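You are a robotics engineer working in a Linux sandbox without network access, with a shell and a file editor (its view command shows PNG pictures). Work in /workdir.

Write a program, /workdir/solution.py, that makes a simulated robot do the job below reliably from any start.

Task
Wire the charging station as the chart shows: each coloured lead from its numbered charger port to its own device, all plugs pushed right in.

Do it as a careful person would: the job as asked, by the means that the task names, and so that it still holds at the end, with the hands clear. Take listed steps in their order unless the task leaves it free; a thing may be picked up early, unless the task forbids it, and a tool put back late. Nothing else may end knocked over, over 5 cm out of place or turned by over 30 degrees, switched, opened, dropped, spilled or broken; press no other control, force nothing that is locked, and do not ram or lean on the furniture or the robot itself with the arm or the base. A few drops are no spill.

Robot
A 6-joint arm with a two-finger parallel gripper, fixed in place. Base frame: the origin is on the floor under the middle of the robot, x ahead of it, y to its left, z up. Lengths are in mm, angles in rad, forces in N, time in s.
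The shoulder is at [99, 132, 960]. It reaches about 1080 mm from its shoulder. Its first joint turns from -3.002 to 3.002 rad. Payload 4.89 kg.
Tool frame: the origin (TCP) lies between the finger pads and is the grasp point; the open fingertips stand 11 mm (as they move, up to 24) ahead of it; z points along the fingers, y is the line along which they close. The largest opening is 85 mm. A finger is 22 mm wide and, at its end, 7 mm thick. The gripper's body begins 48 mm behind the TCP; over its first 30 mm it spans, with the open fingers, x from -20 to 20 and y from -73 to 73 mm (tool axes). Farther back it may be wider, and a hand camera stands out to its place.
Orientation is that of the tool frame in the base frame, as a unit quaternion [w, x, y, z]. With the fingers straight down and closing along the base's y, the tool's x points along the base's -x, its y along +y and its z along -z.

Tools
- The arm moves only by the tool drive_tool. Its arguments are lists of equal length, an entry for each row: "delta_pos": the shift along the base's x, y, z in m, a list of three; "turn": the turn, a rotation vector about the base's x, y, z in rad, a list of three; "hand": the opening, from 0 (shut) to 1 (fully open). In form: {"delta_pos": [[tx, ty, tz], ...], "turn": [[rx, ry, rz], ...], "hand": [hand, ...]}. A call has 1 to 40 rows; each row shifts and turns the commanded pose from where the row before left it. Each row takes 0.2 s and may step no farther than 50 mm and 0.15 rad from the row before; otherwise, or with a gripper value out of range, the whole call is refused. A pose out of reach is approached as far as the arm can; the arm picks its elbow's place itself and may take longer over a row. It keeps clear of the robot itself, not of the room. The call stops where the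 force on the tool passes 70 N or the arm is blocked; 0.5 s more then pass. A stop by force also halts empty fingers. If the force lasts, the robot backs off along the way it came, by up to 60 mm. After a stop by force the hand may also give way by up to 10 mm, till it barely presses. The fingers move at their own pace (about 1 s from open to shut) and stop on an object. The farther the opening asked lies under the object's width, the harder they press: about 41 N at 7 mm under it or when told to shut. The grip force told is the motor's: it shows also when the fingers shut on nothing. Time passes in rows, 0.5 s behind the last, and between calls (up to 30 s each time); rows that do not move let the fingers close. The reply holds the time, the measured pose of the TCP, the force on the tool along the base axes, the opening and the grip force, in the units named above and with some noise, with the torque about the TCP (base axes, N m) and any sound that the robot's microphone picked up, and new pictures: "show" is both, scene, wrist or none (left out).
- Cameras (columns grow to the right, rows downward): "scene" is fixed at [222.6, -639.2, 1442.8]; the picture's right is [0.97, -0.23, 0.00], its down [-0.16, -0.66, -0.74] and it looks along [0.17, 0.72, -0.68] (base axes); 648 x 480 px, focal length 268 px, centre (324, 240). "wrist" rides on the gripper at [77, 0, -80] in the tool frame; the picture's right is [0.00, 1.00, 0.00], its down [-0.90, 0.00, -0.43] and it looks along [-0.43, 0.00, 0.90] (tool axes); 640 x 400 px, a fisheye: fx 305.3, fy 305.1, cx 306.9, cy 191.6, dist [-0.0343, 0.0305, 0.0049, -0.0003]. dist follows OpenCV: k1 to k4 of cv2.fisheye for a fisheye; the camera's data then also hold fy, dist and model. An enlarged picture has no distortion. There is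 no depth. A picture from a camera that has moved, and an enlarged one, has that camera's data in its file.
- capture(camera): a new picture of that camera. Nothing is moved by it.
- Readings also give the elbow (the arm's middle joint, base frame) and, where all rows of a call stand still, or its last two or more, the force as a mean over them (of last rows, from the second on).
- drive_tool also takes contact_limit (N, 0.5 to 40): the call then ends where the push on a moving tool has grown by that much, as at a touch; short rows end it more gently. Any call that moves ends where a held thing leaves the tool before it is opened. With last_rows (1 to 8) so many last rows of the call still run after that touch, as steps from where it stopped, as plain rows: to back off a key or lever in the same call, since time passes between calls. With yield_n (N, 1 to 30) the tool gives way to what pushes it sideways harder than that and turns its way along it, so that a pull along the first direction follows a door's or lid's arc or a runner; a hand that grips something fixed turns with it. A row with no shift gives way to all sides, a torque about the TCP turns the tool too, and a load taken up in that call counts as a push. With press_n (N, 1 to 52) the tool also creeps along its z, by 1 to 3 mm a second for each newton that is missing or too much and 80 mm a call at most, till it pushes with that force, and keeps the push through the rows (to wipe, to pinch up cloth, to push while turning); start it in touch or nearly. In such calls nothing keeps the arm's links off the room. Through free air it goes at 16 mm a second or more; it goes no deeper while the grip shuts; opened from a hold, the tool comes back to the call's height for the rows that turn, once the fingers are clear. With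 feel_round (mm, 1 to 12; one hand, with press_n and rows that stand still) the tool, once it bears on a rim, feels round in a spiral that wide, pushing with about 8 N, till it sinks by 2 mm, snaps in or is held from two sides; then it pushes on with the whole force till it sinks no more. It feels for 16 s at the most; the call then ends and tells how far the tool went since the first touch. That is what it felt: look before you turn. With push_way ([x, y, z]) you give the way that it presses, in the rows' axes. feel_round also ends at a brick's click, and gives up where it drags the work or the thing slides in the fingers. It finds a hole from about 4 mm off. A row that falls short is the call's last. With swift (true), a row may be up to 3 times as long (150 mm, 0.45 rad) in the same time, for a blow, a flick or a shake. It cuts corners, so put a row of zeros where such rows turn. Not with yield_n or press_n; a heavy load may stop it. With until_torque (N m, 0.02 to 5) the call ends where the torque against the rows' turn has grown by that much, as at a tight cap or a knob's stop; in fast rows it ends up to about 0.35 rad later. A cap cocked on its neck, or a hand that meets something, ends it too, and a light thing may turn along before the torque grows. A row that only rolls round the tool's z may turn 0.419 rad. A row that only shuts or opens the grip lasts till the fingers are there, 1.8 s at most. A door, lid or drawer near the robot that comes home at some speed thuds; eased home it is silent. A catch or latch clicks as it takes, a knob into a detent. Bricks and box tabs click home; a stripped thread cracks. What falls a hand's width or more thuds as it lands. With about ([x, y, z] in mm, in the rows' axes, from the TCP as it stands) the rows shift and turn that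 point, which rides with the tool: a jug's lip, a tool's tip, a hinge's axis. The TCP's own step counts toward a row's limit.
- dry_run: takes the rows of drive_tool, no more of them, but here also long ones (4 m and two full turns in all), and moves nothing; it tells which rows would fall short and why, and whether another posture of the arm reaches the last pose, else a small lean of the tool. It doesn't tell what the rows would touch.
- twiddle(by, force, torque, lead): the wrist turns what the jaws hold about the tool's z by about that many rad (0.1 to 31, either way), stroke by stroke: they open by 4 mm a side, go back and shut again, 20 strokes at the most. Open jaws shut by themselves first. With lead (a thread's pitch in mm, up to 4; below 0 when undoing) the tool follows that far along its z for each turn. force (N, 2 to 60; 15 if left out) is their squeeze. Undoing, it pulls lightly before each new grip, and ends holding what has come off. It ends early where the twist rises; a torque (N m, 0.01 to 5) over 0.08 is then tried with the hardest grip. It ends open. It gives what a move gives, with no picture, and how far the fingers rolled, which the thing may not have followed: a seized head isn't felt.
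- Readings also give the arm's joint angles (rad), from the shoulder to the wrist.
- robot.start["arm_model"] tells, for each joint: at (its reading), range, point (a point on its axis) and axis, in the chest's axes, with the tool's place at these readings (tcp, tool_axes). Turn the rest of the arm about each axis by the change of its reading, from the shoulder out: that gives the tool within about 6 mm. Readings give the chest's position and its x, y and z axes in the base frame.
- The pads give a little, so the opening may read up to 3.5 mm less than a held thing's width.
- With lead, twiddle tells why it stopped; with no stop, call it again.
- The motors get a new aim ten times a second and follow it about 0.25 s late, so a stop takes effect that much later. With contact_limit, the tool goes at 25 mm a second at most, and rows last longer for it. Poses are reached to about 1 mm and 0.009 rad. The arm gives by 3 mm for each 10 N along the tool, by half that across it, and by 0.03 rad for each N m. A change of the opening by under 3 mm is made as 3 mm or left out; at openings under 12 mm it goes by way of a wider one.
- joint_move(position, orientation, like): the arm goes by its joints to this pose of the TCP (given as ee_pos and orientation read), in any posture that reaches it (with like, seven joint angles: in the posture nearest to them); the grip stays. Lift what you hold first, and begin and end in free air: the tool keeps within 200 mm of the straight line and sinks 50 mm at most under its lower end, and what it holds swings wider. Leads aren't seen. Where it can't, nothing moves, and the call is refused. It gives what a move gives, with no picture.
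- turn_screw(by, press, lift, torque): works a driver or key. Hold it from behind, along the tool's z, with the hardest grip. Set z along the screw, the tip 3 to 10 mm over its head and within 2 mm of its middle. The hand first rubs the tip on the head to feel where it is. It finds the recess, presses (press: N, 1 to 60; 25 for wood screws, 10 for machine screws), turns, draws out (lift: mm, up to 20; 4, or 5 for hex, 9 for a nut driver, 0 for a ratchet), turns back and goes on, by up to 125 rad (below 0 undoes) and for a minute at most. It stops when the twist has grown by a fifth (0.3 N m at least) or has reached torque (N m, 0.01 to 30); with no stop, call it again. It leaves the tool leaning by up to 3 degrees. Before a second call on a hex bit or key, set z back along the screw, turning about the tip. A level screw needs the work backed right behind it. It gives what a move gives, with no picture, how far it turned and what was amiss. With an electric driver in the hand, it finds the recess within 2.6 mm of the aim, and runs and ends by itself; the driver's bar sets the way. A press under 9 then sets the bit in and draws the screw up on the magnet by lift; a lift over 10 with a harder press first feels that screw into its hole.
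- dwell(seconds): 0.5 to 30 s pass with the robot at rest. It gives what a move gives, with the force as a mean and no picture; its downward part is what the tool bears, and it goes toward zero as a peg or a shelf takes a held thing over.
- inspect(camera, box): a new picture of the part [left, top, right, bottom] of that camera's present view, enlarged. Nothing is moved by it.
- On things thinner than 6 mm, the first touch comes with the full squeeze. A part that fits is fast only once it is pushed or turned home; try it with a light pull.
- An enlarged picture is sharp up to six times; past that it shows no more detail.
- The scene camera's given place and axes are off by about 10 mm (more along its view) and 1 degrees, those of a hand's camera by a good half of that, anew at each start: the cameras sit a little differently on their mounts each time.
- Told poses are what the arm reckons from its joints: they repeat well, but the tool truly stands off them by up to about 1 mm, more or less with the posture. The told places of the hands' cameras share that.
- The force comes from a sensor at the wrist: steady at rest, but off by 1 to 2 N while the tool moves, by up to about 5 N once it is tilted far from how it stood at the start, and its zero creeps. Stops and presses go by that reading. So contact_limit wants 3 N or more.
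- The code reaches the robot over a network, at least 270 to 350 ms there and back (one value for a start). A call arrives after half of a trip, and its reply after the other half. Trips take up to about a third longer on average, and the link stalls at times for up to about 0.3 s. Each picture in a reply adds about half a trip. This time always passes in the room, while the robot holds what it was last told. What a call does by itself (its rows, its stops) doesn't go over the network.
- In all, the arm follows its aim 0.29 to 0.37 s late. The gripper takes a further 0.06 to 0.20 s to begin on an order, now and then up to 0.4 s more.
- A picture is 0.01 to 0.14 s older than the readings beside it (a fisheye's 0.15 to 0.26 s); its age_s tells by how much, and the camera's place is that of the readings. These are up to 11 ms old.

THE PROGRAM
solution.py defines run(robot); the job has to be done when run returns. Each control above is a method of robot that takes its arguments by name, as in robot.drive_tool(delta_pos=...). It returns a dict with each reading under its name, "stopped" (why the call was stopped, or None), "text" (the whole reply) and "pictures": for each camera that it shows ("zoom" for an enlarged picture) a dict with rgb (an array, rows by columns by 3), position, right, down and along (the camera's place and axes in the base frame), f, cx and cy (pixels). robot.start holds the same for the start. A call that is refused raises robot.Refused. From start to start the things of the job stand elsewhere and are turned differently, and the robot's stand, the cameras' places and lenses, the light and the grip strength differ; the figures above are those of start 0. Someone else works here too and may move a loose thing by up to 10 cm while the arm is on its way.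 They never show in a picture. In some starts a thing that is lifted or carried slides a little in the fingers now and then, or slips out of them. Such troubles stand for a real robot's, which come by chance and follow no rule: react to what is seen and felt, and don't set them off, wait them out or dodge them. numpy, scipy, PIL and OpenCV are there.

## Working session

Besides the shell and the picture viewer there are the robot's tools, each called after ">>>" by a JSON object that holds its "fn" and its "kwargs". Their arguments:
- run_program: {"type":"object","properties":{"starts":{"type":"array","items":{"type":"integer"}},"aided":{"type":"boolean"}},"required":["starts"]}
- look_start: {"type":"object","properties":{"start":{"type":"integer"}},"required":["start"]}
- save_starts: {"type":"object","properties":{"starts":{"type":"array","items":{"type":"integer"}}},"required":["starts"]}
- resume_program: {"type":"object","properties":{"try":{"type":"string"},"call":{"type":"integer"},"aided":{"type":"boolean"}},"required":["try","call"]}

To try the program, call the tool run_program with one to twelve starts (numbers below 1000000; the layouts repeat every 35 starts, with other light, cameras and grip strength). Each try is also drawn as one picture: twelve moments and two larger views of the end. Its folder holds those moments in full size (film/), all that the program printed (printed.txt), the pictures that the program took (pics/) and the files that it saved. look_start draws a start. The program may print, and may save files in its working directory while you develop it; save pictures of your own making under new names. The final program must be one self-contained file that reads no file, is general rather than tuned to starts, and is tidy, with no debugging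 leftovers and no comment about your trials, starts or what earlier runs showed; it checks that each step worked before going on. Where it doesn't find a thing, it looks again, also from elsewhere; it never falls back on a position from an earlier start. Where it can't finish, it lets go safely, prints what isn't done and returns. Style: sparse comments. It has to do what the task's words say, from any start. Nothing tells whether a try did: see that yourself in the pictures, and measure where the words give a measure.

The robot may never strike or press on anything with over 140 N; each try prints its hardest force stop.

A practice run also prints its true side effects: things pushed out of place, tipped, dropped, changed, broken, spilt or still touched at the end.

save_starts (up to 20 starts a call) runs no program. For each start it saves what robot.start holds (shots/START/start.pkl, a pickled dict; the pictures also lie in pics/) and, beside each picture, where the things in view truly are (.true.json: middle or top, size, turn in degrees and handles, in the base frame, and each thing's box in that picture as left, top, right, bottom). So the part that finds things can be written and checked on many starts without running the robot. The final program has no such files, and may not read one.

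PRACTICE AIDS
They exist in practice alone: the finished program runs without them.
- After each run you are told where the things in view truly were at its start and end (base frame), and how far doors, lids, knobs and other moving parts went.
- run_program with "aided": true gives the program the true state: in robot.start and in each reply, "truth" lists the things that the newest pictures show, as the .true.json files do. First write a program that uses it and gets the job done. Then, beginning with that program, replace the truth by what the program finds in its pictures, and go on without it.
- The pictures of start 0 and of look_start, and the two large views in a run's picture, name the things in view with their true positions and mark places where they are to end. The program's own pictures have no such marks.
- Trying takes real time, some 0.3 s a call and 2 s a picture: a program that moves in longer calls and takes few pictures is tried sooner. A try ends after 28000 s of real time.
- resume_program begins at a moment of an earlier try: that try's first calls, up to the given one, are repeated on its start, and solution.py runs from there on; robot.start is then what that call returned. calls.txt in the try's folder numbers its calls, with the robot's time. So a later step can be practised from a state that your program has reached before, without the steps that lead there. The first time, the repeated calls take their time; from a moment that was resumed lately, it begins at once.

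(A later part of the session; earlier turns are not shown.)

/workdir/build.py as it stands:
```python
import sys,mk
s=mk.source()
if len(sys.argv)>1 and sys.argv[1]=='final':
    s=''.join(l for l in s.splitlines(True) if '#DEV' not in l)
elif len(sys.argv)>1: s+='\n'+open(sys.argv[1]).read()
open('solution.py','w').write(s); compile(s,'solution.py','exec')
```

```bash
cd /workdir && cat src/c_station.py src/d_plugs.py
```

```text
# ---------------------------------------------------------------- the station

def find_row(camera, gains):
    """Rough middle of the charger's face and the way into it, from the colours of the boxes' tops."""
    step, half = 5.0, 130
    centre = camera.place + camera.axes[:, 2] * (TABLE_GUESS - camera.place[2]) / camera.axes[2, 2]
    centre[2] = TABLE_GUESS + BOX_HEIGHT
    image = balanced(camera.picture["rgb"], gains)
    red, green, blue = np.moveaxis(image + 8, -1, 0)
    teal = ramp(np.minimum(green, blue) / red, 1.3, 1.9) * ramp(-np.abs(np.log(blue / green)), -0.4, -0.2)
    dark = ramp(-image.max(-1), -95, -65)
    cool = ramp(blue / green, 0.84, 0.93) * ramp(-image.max(-1) / np.maximum(image.min(-1), 1), -1.7, -1.45)
    pink = cool * ramp(red / green, 1.18, 1.28)
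    white = cool * ramp(green, 140, 170) * (1 - pink)
    table = ramp(-blue / green, -0.92, -0.84) * ramp(green, 70, 100)
    layers = np.dstack([teal, dark, pink, white]), table
    best = (-np.inf, None, None)
    bearing = np.arctan2(centre[1], centre[0])
    for yaw in bearing + np.radians(np.arange(-75, 76, 2)):
        ahead, left, _ = level_axes(yaw).T
        points = grid(centre, left * step, ahead * step, half, half)
        tops, bare = (camera.sample(layer, points) for layer in layers)

        def mean(layer, u0, u1, v, width):
            box = cv2.blur(layer, (int(width / step) | 1, int((u1 - u0) / step) | 1))
            return np.roll(box, (-round((u0 + u1) / 2 / step), -round(v / step)), (0, 1))

        score = (1.5 * mean(tops[..., 0], -10, 45, -175, 85) + 1.5 * mean(tops[..., 1], -10, 65, 0, 165)
                 + 0.5 * mean(tops[..., 2], -10, 80, 310, 80) + 0.5 * mean(tops[..., 3], -10, 60, -310, 75)
                 + mean(bare, -60, -20, -60, 320))
        row, col = np.unravel_index(score.argmax(), score.shape)
        if score[row, col] > best[0]:
            best = (score[row, col], points[row, col] - UP * BOX_HEIGHT, yaw)
    return best


MARK_STEP = 0.2


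def socket_template(kind):
    x, y = np.meshgrid(np.arange(-50, 51) * MARK_STEP, np.arange(-30, 31) * MARK_STEP)
    if kind == "round":
        inside = 3.3 - np.hypot(x, y)
    else:
        half = {"wide": (6.7, 2.9), "narrow": (4.8, 1.9)}[kind]
        inside = np.minimum(half[0] - np.abs(x), half[1] - np.abs(y))
    hole, rim = ramp(inside, -0.1, 0.1), ramp(inside, -0.8, -0.6)
    return cv2.GaussianBlur(rim - hole if kind == "wide" else 1 - hole, (0, 0), 1.8)


def socket_marks(camera, kind, guess, yaw, reach, count=1):
    """The best matches of a socket's mouth on the upright plane through guess: (score, point)."""
    template = socket_template(kind)
    left = level_axes(yaw)[:, 1]
    cols, rows = (int(r / MARK_STEP) for r in reach)
    points = grid(guess, -left * MARK_STEP, -UP * MARK_STEP, cols + 50, rows + 30)
    grey = camera.picture["rgb"].astype(np.float32).mean(-1)
    face = cv2.GaussianBlur(camera.sample(grey, points), (0, 0), 1.2)
    score = cv2.matchTemplate(face, template, cv2.TM_CCOEFF_NORMED)
    inner = points[30:-30, 50:-50]
    score[np.minimum(camera.margin(inner - left * 8), camera.margin(inner + left * 8)) < 4] = -1
    marks = []
    for _ in range(count):
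        row, col = np.unravel_index(score.argmax(), score.shape)
        peak = score[row, col]
        near = (slice(max(row - 4, 0), row + 5), slice(max(col - 4, 0), col + 5))
        weight = np.maximum(score[near] - peak + 0.04, 0)
        marks.append((peak, np.tensordot(weight, inner[near], 2) / weight.sum()))
        score[max(row - 60, 0):row + 60, max(col - 90, 0):col + 90] = -1
    return marks


class Station:
    def __init__(self, origin, yaw):
        self.origin, self.yaw = origin, yaw
        self.table, self.table_doubt = TABLE_GUESS, 8.0
        self.offsets = {name: np.array([0.0, side, PORT_HEIGHT]) for name, (_, side) in SOCKETS.items()}

    @property
    def axes(self):
        return level_axes(self.yaw)

    def at(self, ahead, left, up):
        return self.origin + self.axes @ [ahead, left, up]

    def local(self, points):
        return (points - self.origin) @ self.axes

    def socket(self, name):
        return self.at(*self.offsets[name])

    def clears(self, points):
        """Whether these points keep off the boxes and what stands on them."""
        ahead, left, up = self.local(points).T
        by_pot = (np.abs(left - self.offsets["wax warmer"][1]) < 75) & (up < 130)
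        return (ahead < np.where(up < BOX_HEIGHT + 6, -2, np.where(by_pot, 22, 55))).all()

    def adjust(self, sightings, fix):
        """Fits the sockets' places and the camera's seat to all sightings; gives the seat and the misfits."""
        devices = [name for name in SOCKETS if name not in CHARGER]
        start = np.concatenate([fix, self.origin, [self.yaw], *[self.offsets[n][:2] for n in devices]])

        def unpack(x):
            self.origin, self.yaw = x[6:9].copy(), x[9]
            for name, offset in zip(devices, x[10:].reshape(-1, 2)):
                self.offsets[name][:2] = offset

        def misfits(x):
            unpack(x)
            errors = []
            for name, picture, pixel in sightings:
                camera, point = Camera(picture, x[:6]), self.socket(name)
                errors.append((camera.project(point) - pixel) / camera.scale(point))
            return np.array(errors)

        def residuals(x):
            expected = np.ravel([(0, SOCKETS[name][1]) for name in devices])
            return np.concatenate([misfits(x).ravel() / 0.25, x[:3] / 6, x[3:6] / 0.012,
                                   [(x[8] - self.table) / self.table_doubt], (x[10:] - expected) / 8])

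        scale = np.r_[[1] * 3, [0.005] * 3, [1] * 3, 0.005, [1] * 8]
        x = least_squares(residuals, start, x_scale=scale, loss="soft_l1", f_scale=2.0).x
        return x[:6], np.linalg.norm(misfits(x), axis=1)


# ---------------------------------------------------------------- the plugs

COLOURS = list(CHART)
BODY = {"wide": (28.0, 18.0, 11.0), "narrow": (28.0, 14.0, 11.0), "round": (28.0, 12.0, 12.0)}
TIP = {"wide": 9.0, "narrow": 6.0, "round": 10.0}
ROUNDING = 2.3
PALE_RIM = 0.2
SLEEVE = ((0.0, 4.0), (10.0, 2.8))
CABLE_RADIUS = 2.0
CABLE_LENGTH = 470


def colour_masks(image):
    """How much each pixel looks like each lead, in the order of COLOURS."""
    red, green, blue = np.moveaxis(image + 5, -1, 0)
    masks = {
        "blue": ramp(blue / red, 1.15, 1.75) * ramp(blue / green, 1.0, 1.25),
        "red": ramp(red / green, 1.5, 2.05) * ramp(blue / green, 0.5, 0.65),
        "green": ramp(green / red, 1.1, 1.7) * ramp(green / blue, 1.3, 1.6),
        "yellow": ramp(-blue / green, -0.52, -0.32) * ramp(-red / green, -1.65, -1.45) * ramp(red / green, 0.85, 1.0),
    }
    return np.dstack([masks[colour] for colour in COLOURS]) * ramp(image.max(-1), 25, 40)[..., None]


class Plug:
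    """centre is the body's middle; axes has the columns toward the tip, left and up."""

    def __init__(self, colour, kind, centre, axes):
        self.colour, self.kind, self.centre, self.axes = colour, kind, centre, axes
        self.size = np.array(BODY[kind])

    @property
    def yaw(self):
        return np.arctan2(self.axes[1, 0], self.axes[0, 0])

    @property
    def socket(self):
        return CHART[self.colour][self.kind != "wide"]

    @property
    def upright(self):
        return abs(self.axes[2, 1]) < 0.7

    @property
    def section(self):
        """Width and height as it lies."""
        return self.size[1:] if self.upright else self.size[:0:-1]

    @property
    def tail(self):
        return self.centre - self.axes[:, 0] * (self.size[0] / 2 + SLEEVE[1][0])

    def moved(self, centre, axes):
        return Plug(self.colour, self.kind, centre, axes)

    def outline_parts(self, camera):
        """The pixels whose hulls are the body, the sleeve and the cable's beginning."""
        turn = np.linspace(0, 2 * np.pi, 16, endpoint=False)
        ring = np.column_stack([np.cos(turn), np.sin(turn)])
        ray = self.centre - camera.place
        across = unit(np.cross(ray, self.axes[:, 0]))
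        ball = ROUNDING * ring @ [across, np.cross(unit(ray), across)]
        body = corners(self.centre, self.axes, self.size / 2 - ROUNDING)[:, None] + ball

        def tube(*rings):
            return np.array([self.centre - self.axes[:, 0] * (self.size[0] / 2 + back)
                             + radius * ring @ self.axes[:, 1:].T for back, radius in rings])

        parts = body, tube(*SLEEVE), tube((8, CABLE_RADIUS), (20, CABLE_RADIUS))
        return [camera.project(part.reshape(-1, 3)) for part in parts]

    def outline_gap(self, camera, pixels):
        """How far these edge pixels lie outside the plug's outline, in mm."""
        gaps = [hull_gap(part, pixels) for part in self.outline_parts(camera)]
        return (np.min(gaps, axis=0) + 0.4) / camera.scale(self.centre) + PALE_RIM


def hull_gap(points, pixels):
    hull = points[cv2.convexHull(points.astype(np.float32), returnPoints=False).ravel()]
    edges = np.roll(hull, -1, 0) - hull
    offsets = pixels[:, None] - hull
    along = np.clip((offsets * edges).sum(-1) / ((edges ** 2).sum(-1) + 1e-9), 0, 1)
    distance = np.linalg.norm(offsets - along[..., None] * edges, axis=-1).min(1)
    inside = (edges[:, 0] * offsets[..., 1] - edges[:, 1] * offsets[..., 0] >= -1e-6).all(1)
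    return np.where(inside, -distance, distance)


class Sight:
    """A picture with the leads' colours picked out."""

    def __init__(self, camera, gains):
        self.camera = camera
        self.image = balanced(camera.picture["rgb"], gains)
        self.masks = colour_masks(self.image)

    def outline(self, plug, slack):
        """Pixels on the edge of the plug's colour near its expected outline, but not where a lead hides it."""
        index = COLOURS.index(plug.colour)
        camera = self.camera
        scale = camera.scale(plug.centre)
        own, bright = self.masks[..., index] > 0.5, self.image.max(-1)
        if own.any():
            own &= bright > 0.33 * np.percentile(bright[own], 70)
        others = (np.delete(self.masks, index, -1).max(-1) > 0.5).astype(np.uint8)
        hidden = cv2.dilate(others, np.ones((2 * int(scale) + 1,) * 2, np.uint8))
        hidden[:2] = hidden[-2:] = hidden[:, :2] = hidden[:, -2:] = 1
        contours, _ = cv2.findContours(own.astype(np.uint8), cv2.RETR_LIST, cv2.CHAIN_APPROX_NONE)
        rims = [rim[:, 0] for rim in contours if len(rim) > 12 * scale]
        if not rims:
            return np.zeros((0, 2))
        pixels = np.concatenate(rims)[::max(int(scale / 2), 1)]
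        pixels = pixels[hidden[pixels[:, 1], pixels[:, 0]] == 0].astype(float)
        tip, tail = camera.project([plug.centre, plug.centre - plug.axes[:, 0] * (plug.size[0] / 2 + 15)])
        pixels = pixels[(pixels - tail) @ (tip - tail) > 0]
        return pixels[np.abs(plug.outline_gap(camera, pixels)) < slack]

    def cables_near(self, plug):
        """Mask of all leads but this plug and its own cable's beginning."""
        index = COLOURS.index(plug.colour)
        itself = np.zeros(self.masks.shape[:2], np.uint8)
        tail = corners(plug.centre - plug.axes[:, 0] * 42, plug.axes, [16, 4.5, 4.5])
        for part in plug.outline_parts(self.camera) + [self.camera.project(tail)]:
            cv2.fillConvexPoly(itself, cv2.convexHull(np.round(part).astype(np.int32)), 1)
        itself = cv2.dilate(itself, np.ones((2 * int(1.5 * self.camera.scale(plug.centre)) + 1,) * 2, np.uint8))
        cables = np.maximum(self.masks[..., index] * (1 - itself), np.delete(self.masks, index, -1).max(-1))
        return cv2.morphologyEx((cables > 0.5).astype(np.float32), cv2.MORPH_OPEN, np.ones((3, 3), np.uint8))

    def area(self, mask, origin, axes, along, across, heights):
        """The most of the mask, in square mm, on a rectangle at any of these heights over origin."""
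        x, y = np.meshgrid(np.arange(*along, 0.5), np.arange(min(across), max(across), 0.5))
        points = origin + x[..., None] * axes[:, 0] + y[..., None] * axes[:, 1]
        return max(self.camera.sample(mask, points + UP * height).sum() for height in heights) / 4

    def overlaid(self, plug):
        """Whether another lead lies across the plug."""
        others = np.delete(self.masks, COLOURS.index(plug.colour), -1).max(-1)
        width, height = plug.section
        zones = (((-13, 13), width / 2 - 2, height / 2), ((-24, -14), 2, 3), ((16, 14 + TIP[plug.kind]), 2.5, 2))
        return sum(self.area(others, plug.centre, plug.axes if plug.upright else level_axes(plug.yaw),
                             along, (-half, half), [rise]) for along, half, rise in zones) > 7


def fit_plug(plug, sight, spread):
    """Shifts and turns the plug, each way by about spread (own axes), till its outline suits the sight.

    Gives the fitted plug and the share of the edge near it that agrees."""
    spread = np.array(spread, float)
    free = spread > 0

    def posed(x):
        change = np.zeros(6)
        change[free] = x * spread[free]
        return plug.moved(plug.centre + plug.axes @ change[:3], plug.axes @ rot(change[3:]))

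    x = np.zeros(free.sum())
    for slack in (7.0, 3.0, 1.2):
        rim = sight.outline(posed(x), slack)
        if len(rim) < 30:
            return plug, 0.0
        x = least_squares(lambda x: np.r_[posed(x).outline_gap(sight.camera, rim) / (slack / 5), x], x,
                          loss="cauchy", max_nfev=20, xtol=1e-3, ftol=1e-3).x
    plug = posed(x)
    gaps = plug.outline_gap(sight.camera, sight.outline(plug, 3.0))
    return plug, float(np.exp(-(gaps / 0.8) ** 2).mean())


def plug_template(angle, half_width, half=30):
    right, down = np.meshgrid(*[np.arange(-half, half + 1)] * 2)
    x, y = down * np.cos(angle) + right * np.sin(angle), np.abs(right * np.cos(angle) - down * np.sin(angle))
    zones = ((1.0, (-13, 13), (-1, half_width - 1)), (0.5, (-24, -14), (-1, 2.2)),
             (-0.7, (-14, 14), (half_width + 2.5, half_width + 6.5)), (-0.3, (-26, -19), (6, 10)),
             (-0.7, (17, 25), (-1, half_width - 2)))
    template = np.zeros(x.shape, np.float32)
    for weight, (x0, x1), (y0, y1) in zones:
        zone = (x > x0) & (x < x1) & (y > y0) & (y < y1)
        template += weight * zone / zone.sum()
    return template


TEMPLATES = [(angle, plug_template(angle, half_width))
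             for angle in np.radians(np.arange(-180, 180, 10)) for half_width in (6.5, 9.5)]


class Layout:
    """The leads as they lie, on a grid of 1 mm just above the table: rows run ahead, columns to the left."""

    def __init__(self, sights, middle, yaw, half_ahead, half_left):
        self.sights, self.yaw = sights, yaw
        self.table = middle[2]
        self.axes = level_axes(yaw)
        self.points = grid(middle + UP * 6, self.axes[:, 1], self.axes[:, 0], half_left, half_ahead)
        self.masks = np.max([sight.camera.sample(sight.masks, self.points) for sight in sights], axis=0)

    def cells(self, points):
        """Columns and rows of these points."""
        return ((points - self.points[0, 0]) @ self.axes[:, 1::-1]).astype(np.float32)

    def read(self, image, points):
        cells = self.cells(points)
        return cv2.remap(image, cells[..., 0], cells[..., 1], cv2.INTER_LINEAR)

    def trace(self, plug):
        """Points along the plug's cable, 5 mm apart, as far as it can be followed."""
        index = COLOURS.index(plug.colour)
        track = np.maximum(cv2.GaussianBlur(self.masks[..., index], (0, 0), 1.2), 0.4 * self.masks.max(-1))
        path, way = [plug.tail], plug.yaw + np.pi
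        turns = np.radians(np.arange(-40, 41, 4))
        for _ in range(CABLE_LENGTH // 5):
            rays = np.array([heading(way + turn) for turn in turns])
            scores = self.read(track, path[-1] + rays[:, None] * np.arange(3, 13)[:, None]).mean(1)
            best = np.argmax(scores - 0.15 * turns ** 2)
            if scores[best] < 0.25:
                break
            way += turns[best]
            path.append(path[-1] + 5 * rays[best])

    def room(self, plug, path):
        """Distance from each cell to the nearest lead, leaving out this plug and that much of its cable."""
        index = COLOURS.index(plug.colour)
        own = (self.masks[..., index] > 0.5).astype(np.uint8)
        for line, thickness in (([plug.centre + plug.axes[:, 0] * 10, path[0]], 32), (path, 10)):
            cv2.polylines(own, [np.round(self.cells(np.array(line))).astype(np.int32)], False, 0, thickness)
        taken = own | (np.delete(self.masks, index, -1).max(-1) > 0.5)
        return cv2.distanceTransform(1 - taken, cv2.DIST_L2, 5)

    def plug_spots(self, colour):
        """Places and headings of shapes like a plug's, the best first."""
        index = COLOURS.index(colour)
        own = np.pad(self.masks[..., index], 50)
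        others = np.pad(np.delete(self.masks, index, -1).max(-1), 50)
        disc = cv2.getStructuringElement(cv2.MORPH_ELLIPSE, (11, 11)).astype(np.float32)
        density = cv2.filter2D(own, -1, disc / disc.sum())
        spots = []
        for _ in range(16):
            row, col = np.unravel_index(density.argmax(), density.shape)
            if density[row, col] < 0.62:
                break
            density[row - 12:row + 13, col - 12:col + 13] = 0
            patch = (slice(row - 44, row + 45), slice(col - 44, col + 45))
            scores = np.array([cv2.matchTemplate(own[patch], template, cv2.TM_CCORR)
                               + 0.7 * cv2.matchTemplate(others[patch], np.maximum(template, 0), cv2.TM_CCORR)
                               for _, template in TEMPLATES])
            best, down, right = np.unravel_index(scores.argmax(), scores.shape)
            cell = np.clip([row + down - 64, col + right - 64], 0, np.array(self.points.shape[:2]) - 1)
            spots.append((scores.max(), self.points[tuple(cell)], self.yaw + TEMPLATES[best][0]))
        kept = []
        for score, point, yaw in sorted(spots, key=lambda spot: -spot[0]):
            if score > 1.08 and all(np.linalg.norm(point - other) > 13 for _, other, _ in kept):
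                kept.append((score, point, yaw))
        return kept

    def plugs(self, colour, rolls=(0.0,)):
        """For each plug of this colour, its fits as the kinds it might be: {kind: (plug, quality)}."""
        found = []
        for score, point, yaw in self.plug_spots(colour):
            sight = max(self.sights, key=lambda sight: sight.camera.margin(point))
            fits = {}
            for kind in (SOCKETS[name][0] for name in CHART[colour]):
                tries = []
                for roll in rolls[:1 if kind == "round" else None]:
                    height = BODY[kind][1 if roll else 2] / 2
                    plug = Plug(colour, kind, np.r_[point[:2], self.table + height], level_axes(yaw, 0, roll))
                    tries.append(fit_plug(plug, sight, [5, 0, 5, 0, 0.2, 0] if roll else [5, 5, 0, 0, 0, 0.2]))
                fits[kind] = max(tries, key=lambda fit: fit[1])
            plug, quality = best_fit(fits)
            log('spot', colour, round(float(score), 2), plug.kind, (S @ plug.centre).round(1), round(np.degrees(plug.yaw)), [round(q, 2) for p, q in fits.values()]) #DEV
            if quality > 0.4 and all(np.linalg.norm(plug.centre - best_fit(other)[0].centre) > 10 for other in found):
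                found.append(fits)
        return found


def best_fit(fits):
    return max(fits.values(), key=lambda fit: fit[1])
```

```bash
cd /workdir && cat src/d_qorder.py src/f_survey.py ev.py pv.py ov.py; python3 build.py; ls runs | tail
```

```text
# ---------------------------------------------------------------- the order of work

LINKS = 22


def cable_path(layout, plug, other):
    """The cable from plug to other in the table's plane, as LINKS links."""
    path = layout.trace(plug)[:, :2]
    gaps = np.linalg.norm(path - other.tail[:2], axis=1)
    gaps[:40] = np.inf
    if gaps.min() < 30:
        path = path[:max(gaps.argmin() - 5, 2)]
    path = np.vstack([path, other.tail[:2]])
    lengths = np.r_[0, np.cumsum(np.linalg.norm(np.diff(path, axis=0), axis=1))]
    marks = np.linspace(0, lengths[-1], LINKS + 1)
    return np.column_stack([np.interp(marks, lengths, column) for column in path.T])


def drape(path, ends, fast):
    """How a springy cable that lay along path will lie between these plugs, of which some are fast."""
    link = CABLE_LENGTH / LINKS
    start = np.unwrap(np.arctan2(*np.diff(path, axis=0).T[::-1]))
    ways = start[0] + wrap(ends[0].yaw + np.pi - start[0]), start[-1] + wrap(ends[1].yaw - start[-1])

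    def points(x):
        steps = link * np.column_stack([np.cos(x[2:]), np.sin(x[2:])])
        return x[:2] + np.vstack([[0, 0], np.cumsum(steps, axis=0)])

    def strains(x):
        chain = points(x)
        slid = chain - path
        slid /= np.sqrt(np.linalg.norm(slid, axis=1, keepdims=True) + 15)
        pulls = [(chain[i] - end.tail[:2]) * (3.0 if held else 0.8) for i, end, held in zip((0, -1), ends, fast)]
        return np.concatenate([slid.ravel(), *pulls, 42 * np.diff(np.r_[ways[0], x[2:], ways[1]])])

    return points(least_squares(strains, np.r_[path[0], start], x_scale=np.r_[50, 50, [1] * LINKS], max_nfev=25).x)


def hindrance(chain, plug, margin):
    """From 0 to 1: how much a cable along chain is in the way of taking this plug."""
    dense = np.concatenate([chain, (chain[1:] + chain[:-1]) / 2])
    body = np.array([plug.centre[:2] + along * plug.axes[:2, 0] for along in (-12, 2, 16)])
    return float(ramp(-np.linalg.norm(dense[:, None] - body, axis=-1).min(), -margin, -10))


def next_socket(layout, loose, homes, handicap):
    """The socket to wire next, so that the fewest loose plugs will end up under a cable."""
    hindered, tangle = {}, {}
    for colour, pair in CHART.items():
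        free = [name for name in pair if name in loose]
        if not free:
            continue
        ends = [loose.get(name, homes[name]) for name in pair]
        path = cable_path(layout, *ends) if pair[0] in loose else cable_path(layout, *ends[::-1])[::-1]
        apart = unit(homes[pair[1]].centre - homes[pair[0]].centre)
        for wired in {frozenset(), frozenset(free[:1]), frozenset(free[1:]), frozenset(free)}:
            fast = [name in wired or name not in loose for name in pair]
            ends = [homes[name] if held else loose[name] for name, held in zip(pair, fast)]
            chain = drape(path, ends, fast) if wired else path
            parts = {pair[0]: chain[7:], pair[1]: chain[:-7]}
            hindered[colour, wired] = {name: hindrance(parts.get(name, chain), plug, 42 if wired else 24)
                                       for name, plug in loose.items()}
            span = ends[1].centre - ends[0].centre
            tangle[colour, wired] = 1.5 * ramp(-span @ apart, -70, 20) + ramp(np.linalg.norm(span), 330, 450)

    @functools.lru_cache(maxsize=None)
    def best(wired):
        options = []
        for name in loose.keys() - wired:
            then = wired | {name}
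            colour = loose[name].colour
            cost = sum(hindered[lead, wired & set(pair)][name]
                       for lead, pair in CHART.items() if (lead, frozenset()) in hindered)
            cost += tangle[colour, then & set(CHART[colour])] + (0 if wired else handicap[name])
            options.append((cost + best(then)[0], name))
        return min(options, default=(0.0, None))

    log('ORDER', best(frozenset())) #DEV
    return best(frozenset())[1]


# ---------------------------------------------------------------- the survey

class Survey:
    """Finds the station and, from its sockets, how the hand camera sits."""

    def __init__(self, arm):
        self.arm = arm
        self.station = None
        self.gains = None
        self.sightings = []

    def run(self):
        arm = self.arm
        high = TABLE_GUESS + 410
        for bearing, radius in ((-0.33, 690), (-0.55, 620), (0.0, 620), (-1.0, 650), (0.6, 650), (-0.3, 520)):
            arm.move([*arm.place[:2], max(arm.place[2], high - 60)], opening=85)
            arm.move(heading(bearing) * radius + UP * high, hand_axes(bearing), rest=1)
            camera = arm.look()
            self.gains = table_gains(camera.picture["rgb"])
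            score, origin, yaw = find_row(camera, self.gains)
            log('row', score, S @ origin, np.degrees(yaw)) #DEV
            if score < 2.6:
                continue
            self.station = Station(origin, yaw)
            self.sightings, arm.fix = [], np.zeros(6)
            if self.find_charger() and self.measure():
                return
        raise Failure("the charging station was not found")

    def view(self, target, turn, pitch, distance, dip=0.0):
        arm = self.arm
        while True:
            axes = hand_axes(self.station.yaw + turn, pitch)
            place = arm.viewing_place(target, axes, distance, dip)
            if arm.reaches(place, axes) or pitch > 0.7:
                return arm.move(place, axes, rest=1)
            pitch += 0.05

    def find_charger(self):
        arm, station = self.arm, self.station
        for turn, pitch, distance in ((0, 0.3, 330), (0.2, 0.45, 300), (-0.2, 0.2, 300)):
            middle = station.at(0, 0, PORT_HEIGHT)
            self.view(middle, turn, pitch, distance)
            camera = arm.zoom(corners(middle, station.axes, [0, 100, 45]))
            for depth in (0, 20, -20):
                guess = station.at(depth, 0, PORT_HEIGHT)
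                marks = socket_marks(camera, "wide", guess, station.yaw, (95, 40), 4)
                rays = np.array([point - camera.place for _, point in marks])
                points = camera.place + rays * (guess[2] - camera.place[2]) / rays[:, 2:]
                order = np.argsort(-station.local(points)[:, 1])
                gaps = np.diff(points[order], axis=0)
                log('charger', [round(float(s), 2) for s, _ in marks], gaps.round(1).tolist()) #DEV
                if (min(score for score, _ in marks) > 0.45 and np.abs(gaps - gaps.mean(0)).max() < 2.5
                        and abs(np.linalg.norm(gaps.mean(0)) - 40) < 5):
                    station.origin = points.mean(0) - UP * PORT_HEIGHT
                    station.yaw = np.arctan2(*gaps.mean(0)[1::-1]) + np.pi / 2
                    for name, index in zip(CHARGER, order):
                        self.sightings.append((name, camera.picture, camera.project(marks[index][1])))
                    return True
        return False

    def sight(self, names, reach):
        arm, station = self.arm, self.station
        spots = [corners(station.socket(name), station.axes, [0, reach[0] + 10, reach[1] + 6]) for name in names]
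        camera = arm.zoom(np.concatenate(spots))
        found = 0
        for name in names:
            score, point = socket_marks(camera, SOCKETS[name][0], station.socket(name), station.yaw, reach)[0]
            log('sight', name, round(float(score), 2), station.local(point).round(1)) #DEV
            if score > (0.55 if name in CHARGER else 0.7):
                self.sightings.append((name, camera.picture, camera.project(point)))
                found += 1
        arm.fix, misfits = station.adjust(self.sightings, arm.fix)
        log('adjust', arm.fix.round(4), (S @ station.origin).round(1), np.degrees(station.yaw).round(2), misfits.max().round(2)) #DEV
        return found

    def measure(self):
        station = self.station
        views = ((0.6, 0.3, 230, 0.0), (0, 0.65, 240, 0.0), (-0.6, 0.3, 230, 0.0), (0, 0.0, 210, 0.13))
        found = 0
        for turn, pitch, distance, dip in views:
            self.view(station.at(0, 0, PORT_HEIGHT), turn, pitch, distance, dip)
            found += self.sight(CHARGER, (12, 10))
        if found < 10:
            return False
        for name in ("toothbrush", "wax warmer", "face brush", "mirror"):
            for turn, pitch in ((0, 0.25), (0.3, 0.4), (-0.3, 0.4)):
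                self.view(station.socket(name), turn, pitch, 210, 0.1)
                if self.sight([name], (22, 12)):
                    break
            else:
                return False
        self.arm.fix, misfits = station.adjust(self.sightings, self.arm.fix)
        log('offsets', {n: o.round(1).tolist() for n, o in station.offsets.items()}, misfits.round(2)) #DEV
        return np.percentile(misfits, 80) < 1.0



    def set_table(self, height):
        self.station.table, self.station.table_doubt = height, 0.1
        self.arm.fix, _ = self.station.adjust(self.sightings, self.arm.fix)
        log('table', height, self.arm.fix.round(4), (S @ self.station.origin).round(1), _.max().round(2)) #DEV


import sys,glob,re
for d in sorted(glob.glob(f'runs/{sys.argv[1]}_start*')):
    L=open(d+'/log.txt').read().split('\n'); out=[]; pic=0; order=[]
    for l in L:
        w=l.split()
        if l.startswith('PIC'): pic=w[1]
        elif l.startswith('ORDER'): order.append(float(re.findall(r'\d+\.\d+',l)[0]))
        elif l.startswith('GRASP'):
            m=re.match(r'GRASP (.*?) ([\d.]+) (\w+) \[(.*?)\] (\S+) (.*)',l)
            out.append(f"\n{m[1]} p{pic}: c{m[2]} {m[3]}{'' if m[6]=='None' else '+draw'} off{m[4].split()[0]}")
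        elif l.startswith('taken'): 
            if float(w[-1])<.62: out.append(l)
        elif l.startswith('grip'):
            v=[float(x) for x in w[1:]]
            if abs(v[1])>.9 or abs(v[2])>2.5 or v[3]<.62: out.append(f'grip{v}')
        elif l.startswith('PUSH'):
            m=re.match(r'PUSH .* (push|feel) (\S+) gap (\S+) \[(.*)\] (\w+)',l); v=m[4].split(); out.append(f'{m[1]}({m[3]};{v[1]},{v[2]})')
        elif l.startswith('CHECK'):
            m=re.match(r'CHECK (.*) gap (\S+) .* (\S+)$',l)
            if not -1.7<float(m[2])<-.1 or float(m[3])<.8: out.append(f'check[{m[1]} p{pic} {m[2]} q{m[3]}]')
        elif l.startswith(('set down','LOST','NOT','CHART')): out.append(l)
        elif 'stopped' in l and 'as was asked' not in l and 'it sank' not in l: out.append('STOP['+l.split('stopped')[1][:60]+']')
    lines=[x.strip() for x in ' '.join(out).split('\n') if x.strip()]
    plain=[x for x in lines if re.match(r'^[\w ]+: c[0-3]\.\d insert off\S+ push\([^)]*\)$',x)]
    print(d[5:],len(lines),'grasps,',len(plain),'plain; order cost %.1f'%order[0] if order else '', 'pics',pic)
    for i,x in enumerate(lines):
        if len(sys.argv)>2 or x not in plain: print(' ',i,x[:230])
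import sys,cv2
from dev import runpics
from mont import mont
ims=[];cache={}
for a in sys.argv[3:]:
    d,ks=a.split(':'); d='runs/'+d.replace('/','_start')
    P,N=runpics(d)
    for k in ks.split(','):
        im=P[int(k)]['rgb'][...,::-1].copy(); cv2.putText(im,f'{a.split(":")[0]}:{k}',(5,630),0,1.2,(255,255,255),2); ims.append(im)
mont(ims,int(sys.argv[1]),'v/a.png',float(sys.argv[2]))
import mk,sys; exec(mk.source())
from dev import runpics
from mont import mont
P,N=runpics(sys.argv[1]); ims=[]; O=[n for n in N if n['kind']=='over']
ks=[int(k) for k in sys.argv[3:]] or range(len(O))
for k in ks:
    n=O[k]
    if not P.files[n['pic']]: continue
    st=Station(n['origin'],n['yaw']); pts=grid(st.at(-190,0,6),-st.axes[:,1],-st.axes[:,0],430,225)
    cams=[Camera(P[n['pic']-i],n['fix']) for i in (0,1)]
    a,b=[c.sample(c.picture['rgb'],pts) for c in cams]
    im=np.where((cams[0].margin(pts)>cams[1].margin(pts))[...,None],a,b)[...,::-1].copy()
    cv2.putText(im,f"{k} pic{n['pic']}",(5,440),0,1,(255,255,255),2); ims.append(im)
c=int(sys.argv[2]); mont(ims,c,'v/a.png',min(1,1650/861/c))
print(len(O))
008_start23
008_start9
009_start0
010_start0
011_start1
011_start2
011_start3
011_start4
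011_start5
011_start6
```

>>> {"fn": "run_program", "kwargs": {"starts": [1,3,6,7,8,11]}}

```text
start 1: the program ran to its end; ended at 482 s after 249 calls; force stops 0; side effects: none; picture: runs/012_start1/film.png
truly, at the start (base frame, mm): red lead middle [900.0, 198.0, 743.0]; red wide plug middle [923.0, 51.0, 745.0], turned -148.0 degrees; red round plug middle [1024.0, 116.0, 746.0], turned -148.0 degrees; blue lead middle [773.0, 80.0, 743.0]; blue wide plug middle [792.0, -67.0, 745.0], turned -149.0 degrees; yellow lead middle [450.0, -228.0, 743.0]; yellow wide plug middle [585.0, -290.0, 745.0], turned -138.0 degrees; yellow narrow plug middle [495.0, -369.0, 745.0], turned -138.0 degrees; green lead middle [609.0, -109.0, 743.0]; green round plug middle [666.0, -246.0, 746.0], turned -134.0 degrees; electric toothbrush middle [644.0, -446.0, 890.0], turned -135.0 degrees
truly, at the end (base frame, mm): red lead middle [830.0, 44.0, 754.0]; red wide plug middle [810.0, -145.0, 768.0], turned -135.0 degrees; red round plug middle [1015.0, 60.0, 768.0], turned -136.0 degrees; blue lead middle [789.0, 24.0, 751.0]; blue wide plug middle [838.0, -117.0, 768.0], turned -135.0 degrees; blue narrow plug middle [919.0, -35.0, 768.0], turned -135.0 degrees; yellow lead middle [578.0, -200.0, 753.0]; yellow wide plug middle [754.0, -202.0, 768.0], turned -135.0 degrees; yellow narrow plug middle [576.0, -378.0, 768.0], turned -135.0 degrees; green lead middle [629.0, -138.0, 751.0]; green wide plug middle [782.0, -173.0, 768.0], turned -135.0 degrees; green round plug middle [672.0, -283.0, 768.0], turned -135.0 degrees; face brush middle [987.0, -103.0, 819.0], turned -135.0 degrees
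All leads are plugged in.

start 3: the program ran to its end; ended at 622 s after 351 calls; force stops 0; side effects: none; picture: runs/012_start3/film.png
truly, at the start (base frame, mm): red lead middle [683.0, -26.0, 743.0]; red wide plug middle [677.0, -174.0, 745.0], turned -158.0 degrees; red round plug middle [789.0, -130.0, 746.0], turned -158.0 degrees; blue lead middle [626.0, -177.0, 744.0]; blue wide plug middle [633.0, -336.0, 745.0], turned -141.0 degrees; blue narrow plug middle [725.0, -259.0, 745.0], turned -141.0 degrees; yellow lead middle [496.0, -244.0, 744.0]; yellow wide plug middle [588.0, -363.0, 745.0], turned -164.0 degrees; yellow narrow plug middle [469.0, -389.0, 746.0], turned -167.0 degrees; green lead middle [438.0, -264.0, 743.0]; green wide plug middle [586.0, -271.0, 746.0], turned -114.0 degrees; green round plug middle [533.0, -377.0, 746.0], turned -117.0 degrees; electric toothbrush middle [538.0, -623.0, 890.0], turned -135.0 degrees; wiring chart middle [821.0, -557.0, 905.0], turned -137.0 degrees
truly, at the end (base frame, mm): red lead middle [724.0, -133.0, 753.0]; red wide plug middle [704.0, -322.0, 768.0], turned -135.0 degrees; red round plug middle [909.0, -117.0, 768.0], turned -135.0 degrees; blue lead middle [700.0, -142.0, 753.0]; blue wide plug middle [732.0, -294.0, 768.0], turned -135.0 degrees; blue narrow plug middle [813.0, -211.0, 768.0], turned -135.0 degrees; yellow lead middle [482.0, -369.0, 753.0]; yellow wide plug middle [648.0, -378.0, 768.0], turned -135.0 degrees; yellow narrow plug middle [470.0, -554.0, 768.0], turned -135.0 degrees; green lead middle [508.0, -339.0, 753.0]; green wide plug middle [676.0, -350.0, 768.0], turned -135.0 degrees; green round plug middle [566.0, -460.0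, 768.0], turned -135.0 degrees; face brush middle [881.0, -280.0, 819.0], turned -135.0 degrees
All leads are plugged in.

start 6: the program ran to its end; ended at 454 s after 253 calls; force stops 0; side effects: none; picture: runs/012_start6/film.png
truly, at the start (base frame, mm): red lead middle [777.0, 46.0, 743.0]; red wide plug middle [807.0, -100.0, 745.0], turned -144.0 degrees; blue lead middle [701.0, -84.0, 743.0]; blue wide plug middle [705.0, -233.0, 745.0], turned -155.0 degrees; yellow lead middle [485.0, -319.0, 743.0]; yellow wide plug middle [633.0, -335.0, 745.0], turned -120.0 degrees; yellow narrow plug middle [571.0, -438.0, 745.0], turned -120.0 degrees; green lead middle [511.0, -244.0, 743.0]; green wide plug middle [655.0, -283.0, 745.0], turned -129.0 degrees; green round plug middle [579.0, -377.0, 746.0], turned -129.0 degrees; electric toothbrush middle [609.0, -623.0, 890.0], turned -135.0 degrees
truly, at the end (base frame, mm): red lead middle [794.0, -134.0, 754.0]; red wide plug middle [775.0, -322.0, 768.0], turned -135.0 degrees; red round plug middle [980.0, -117.0, 768.0], turned -135.0 degrees; blue lead middle [743.0, -164.0, 752.0]; blue wide plug middle [803.0, -294.0, 768.0], turned -135.0 degrees; blue narrow plug middle [883.0, -211.0, 769.0], turned -135.0 degrees; yellow lead middle [544.0, -375.0, 753.0]; yellow wide plug middle [718.0, -378.0, 768.0], turned -135.0 degrees; yellow narrow plug middle [541.0, -554.0, 768.0], turned -135.0 degrees; green lead middle [583.0, -329.0, 752.0]; green wide plug middle [746.0, -350.0, 768.0], turned -135.0 degrees; green round plug middle [637.0, -460.0, 768.0], turned -135.0 degrees; face brush middle [952.0, -280.0, 819.0], turned -135.0 degrees
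All leads are plugged in.

start 7: the program ran to its end; ended at 640 s after 343 calls; force stops 0; side effects: none; picture: runs/012_start7/film.png
truly, at the start (base frame, mm): red lead middle [725.0, -53.0, 744.0]; red wide plug middle [841.0, -147.0, 745.0], turned -111.0 degrees; red round plug middle [871.0, -32.0, 746.0], turned -103.0 degrees; blue lead middle [764.0, -72.0, 743.0]; blue wide plug middle [820.0, -207.0, 745.0], turned -126.0 degrees; blue narrow plug middle [906.0, -121.0, 745.0], turned -135.0 degrees; yellow lead middle [581.0, -239.0, 743.0]; yellow wide plug middle [723.0, -283.0, 745.0], turned -131.0 degrees; yellow narrow plug middle [644.0, -373.0, 745.0], turned -131.0 degrees; green lead middle [636.0, -194.0, 743.0]; green wide plug middle [772.0, -253.0, 745.0], turned -137.0 degrees; green round plug middle [685.0, -335.0, 746.0], turned -137.0 degrees
truly, at the end (base frame, mm): red lead middle [865.0, -63.0, 752.0]; red wide plug middle [845.0, -251.0, 768.0], turned -135.0 degrees; red round plug middle [1051.0, -47.0, 768.0], turned -135.0 degrees; blue lead middle [818.0, -87.0, 751.0]; blue wide plug middle [874.0, -223.0, 767.0], turned -135.0 degrees; blue narrow plug middle [954.0, -140.0, 768.0], turned -136.0 degrees; yellow lead middle [610.0, -309.0, 752.0]; yellow wide plug middle [789.0, -308.0, 768.0], turned -135.0 degrees; yellow narrow plug middle [611.0, -484.0, 768.0], turned -135.0 degrees; green lead middle [670.0, -238.0, 753.0]; green wide plug middle [817.0, -280.0, 768.0], turned -135.0 degrees; green round plug middle [708.0, -390.0, 768.0], turned -135.0 degrees; face brush middle [1022.0, -210.0, 819.0], turned -135.0 degrees
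All leads are plugged in.

start 8: the program ran to its end; ended at 451 s after 246 calls; force stops 0; side effects: none; picture: runs/012_start8/film.png
truly, at the start (base frame, mm): red lead middle [857.0, 72.0, 743.0]; red wide plug middle [845.0, -76.0, 745.0], turned -161.0 degrees; blue lead middle [614.0, -140.0, 743.0]; blue wide plug middle [660.0, -292.0, 745.0], turned -142.0 degrees; yellow lead middle [447.0, -398.0, 743.0]; yellow wide plug middle [593.0, -428.0, 745.0], turned -125.0 degrees; yellow narrow plug middle [522.0, -525.0, 745.0], turned -125.0 degrees; green lead middle [633.0, -207.0, 743.0]; green wide plug middle [755.0, -291.0, 745.0], turned -143.0 degrees; green round plug middle [653.0, -354.0, 746.0], turned -143.0 degrees; electric toothbrush middle [644.0, -588.0, 890.0], turned -135.0 degrees
truly, at the end (base frame, mm): red lead middle [830.0, -98.0, 752.0]; red wide plug middle [810.0, -287.0, 768.0], turned -135.0 degrees; red round plug middle [1015.0, -82.0, 767.0], turned -135.0 degrees; blue lead middle [776.0, -131.0, 752.0]; blue wide plug middle [838.0, -258.0, 768.0], turned -135.0 degrees; blue narrow plug middle [919.0, -176.0, 768.0], turned -135.0 degrees; yellow lead middle [574.0, -344.0, 753.0]; yellow wide plug middle [753.0, -343.0, 768.0], turned -135.0 degrees; yellow narrow plug middle [576.0, -519.0, 768.0], turned -135.0 degrees; green lead middle [637.0, -272.0, 752.0]; green wide plug middle [782.0, -315.0, 768.0], turned -135.0 degrees; green round plug middle [672.0, -425.0, 769.0], turned -135.0 degrees; face brush middle [987.0, -245.0, 819.0], turned -135.0 degrees
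All leads are plugged in.

start 11: the program ran to its end; ended at 439 s after 244 calls; force stops 0; side effects: none; picture: runs/012_start11/film.png
truly, at the start (base frame, mm): red lead middle [776.0, 10.0, 743.0]; red wide plug middle [753.0, -138.0, 745.0], turned -162.0 degrees; red round plug middle [870.0, -106.0, 746.0], turned -163.0 degrees; blue lead middle [699.0, -93.0, 743.0]; blue wide plug middle [757.0, -231.0, 745.0], turned -133.0 degrees; blue narrow plug middle [838.0, -140.0, 745.0], turned -141.0 degrees; yellow lead middle [382.0, -369.0, 743.0]; yellow wide plug middle [531.0, -370.0, 745.0], turned -114.0 degrees; yellow narrow plug middle [480.0, -479.0, 745.0], turned -114.0 degrees; green lead middle [533.0, -182.0, 743.0]; green wide plug middle [676.0, -222.0, 745.0], turned -129.0 degrees; green round plug middle [600.0, -315.0, 746.0], turned -129.0 degrees
truly, at the end (base frame, mm): red lead middle [794.0, -63.0, 753.0]; red wide plug middle [775.0, -251.0, 768.0], turned -135.0 degrees; red round plug middle [980.0, -46.0, 768.0], turned -135.0 degrees; blue lead middle [740.0, -97.0, 751.0]; blue wide plug middle [803.0, -223.0, 768.0], turned -135.0 degrees; blue narrow plug middle [884.0, -141.0, 768.0], turned -135.0 degrees; yellow lead middle [542.0, -306.0, 753.0]; yellow wide plug middle [718.0, -308.0, 768.0], turned -135.0 degrees; yellow narrow plug middle [541.0, -484.0, 768.0], turned -135.0 degrees; green lead middle [586.0, -254.0, 751.0]; green wide plug middle [746.0, -280.0, 768.0], turned -135.0 degrees; green round plug middle [637.0, -389.0, 768.0], turned -135.0 degrees; face brush middle [952.0, -209.0, 819.0], turned -135.0 degrees
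All leads are plugged in.
```

```bash
cd /workdir; python3 ev.py 012; grep -h drift runs/012_start3/log.txt | awk 'NR%12==0' | head -20
```

```text
012_start1 8 grasps, 5 plain; order cost 0.0 pics 69
  1 mirror p20: c3.3 insert off-7.9 push(0.2;0.1,-0.3) check[mirror p23 0.05 q0.94] check[mirror p24 0.29 q0.95]
  3 face brush p33: c0.0 insert off-3. push(1.6;-1.,-0.) feel(-2.8;-0.5,-0.2)
  7 port 2 p58: c0.0 insert off-3. grip[0.2, -0.4, 2.9, 0.84] push(-0.4;-0.2,-0.1) check[mirror p67 0.16 q0.95]
012_start11 8 grasps, 6 plain; order cost 0.3 pics 68
  1 mirror p20: c0.3 insert off-3. push(-1.7;0.5,-0.5) check[mirror p23 0.09 q0.94] check[mirror p24 0.34 q0.97]
  7 face brush p57: c0.0 insert off-3. push(-2.1;-0.1,-0.1) check[mirror p66 0.03 q0.96]
012_start3 9 grasps, 6 plain; order cost 0.3 pics 101
  1 face brush p20: c0.0 insert off-3. push(7.3;1.1,0.4) feel(1.5;-1.,3.) check[face brush p24 0.56 q0.99]
  7 port 2 p58: c0.0 insert+draw off-3. set down [573. 404. 746.] -72 70
  8 port 2 p63: c0.0 insert off-3. push(0.2;-0.9,0.2) check[face brush p71 -0.06 q0.99] check[port 4 p79 -0.03 q0.92] check[toothbrush p92 -0.04 q0.95]
012_start6 8 grasps, 6 plain; order cost 0.8 pics 69
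  5 mirror p44: c0.5 insert off-3. push(0.3;-1.1,-0.) check[mirror p47 -0.06 q0.87]
  7 face brush p57: c0.0 insert off-3. push(6.0;-0.3,-0.1) feel(-0.2;-1.5,1.5)
012_start7 8 grasps, 2 plain; order cost 0.1 pics 93
  0 port 3 p14: c0.0 insert off-3. push(8.0;0.1,-0.3) feel(-2.1;-0.3,-0.1)
  1 toothbrush p21: c0.0 insert off-3. push(5.5;-0.3,-0.3) feel(-2.9;-1.3,-0.3)
  4 mirror p40: c1.7 insert off-4.7 grip[0.1, -0.6, 2.9, 0.78] grip[0.1, -0.6, 2.6, 0.78] grip[0.1, -0.6, 2.9, 0.78] feel(-0.5;-1.4,1.8) check[mirror p45 -0.17 q0.65]
  5 face brush p48: c0.3 insert off-6. push(6.1;0.1,-0.1) feel(-0.5;-2.1,1.9)
  6 port 1 p55: c0.0 insert off-3. push(8.1;0.,-1.1) grip[-0.0, -0.6, 3.0, 0.9] feel(2.0;-1.4,1.9) check[port 1 p59 4.64 q0.98]
  7 port 2 p63: c0.0 insert off-3. push(8.4;0.3,0.1) feel(-2.2;-0.9,-0.2) check[mirror p73 0.24 q0.65] check[mirror p74 -0.02 q0.88] check[port 1 p77 0.37 q0.97] check[port 1 p78 0.01 q0.97] check[mirror p83 0.01 q0.88] check[port 1 p
012_start8 8 grasps, 6 plain; order cost 0.4 pics 68
  3 mirror p32: c1.0 insert off-3. push(-1.6;-0.1,0.4) check[mirror p35 -0.09 q0.67] check[mirror p36 0.1 q0.97]
  7 port 4 p57: c0.0 insert off-3. push(-1.7;0.3,0.2) check[mirror p66 0.02 q0.97]
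drift [ 1.4  0.3 -0. ] [ 0.0006 -0.0012  0.0004] spin 0.14 0.134
drift [ 1.1  0.3 -0.1] [-0.0008 -0.0012 -0.0002] spin 0.33 0.332
drift [1.3 0.2 0. ] [-0.0009 -0.0028 -0.0009] spin 0.02 0.016
drift [ 1.7  0.3 -0.1] [-0.0016 -0.0029  0.    ] spin -0.16 -0.164
drift [ 2.2 -0.4  0.6] [-0.0007 -0.002   0.0015] spin 0.85 0.848
drift [ 1.4  0.5 -0.4] [-0.0012 -0.0003 -0.0004] spin 0.33 0.335
drift [ 1.5 -0.1 -0.2] [-0.0024 -0.0011 -0.0001] spin -0.36 -0.356
drift [ 1.3  0.4 -0.1] [-0.0006 -0.0025 -0.0004] spin 0.06 0.063
```

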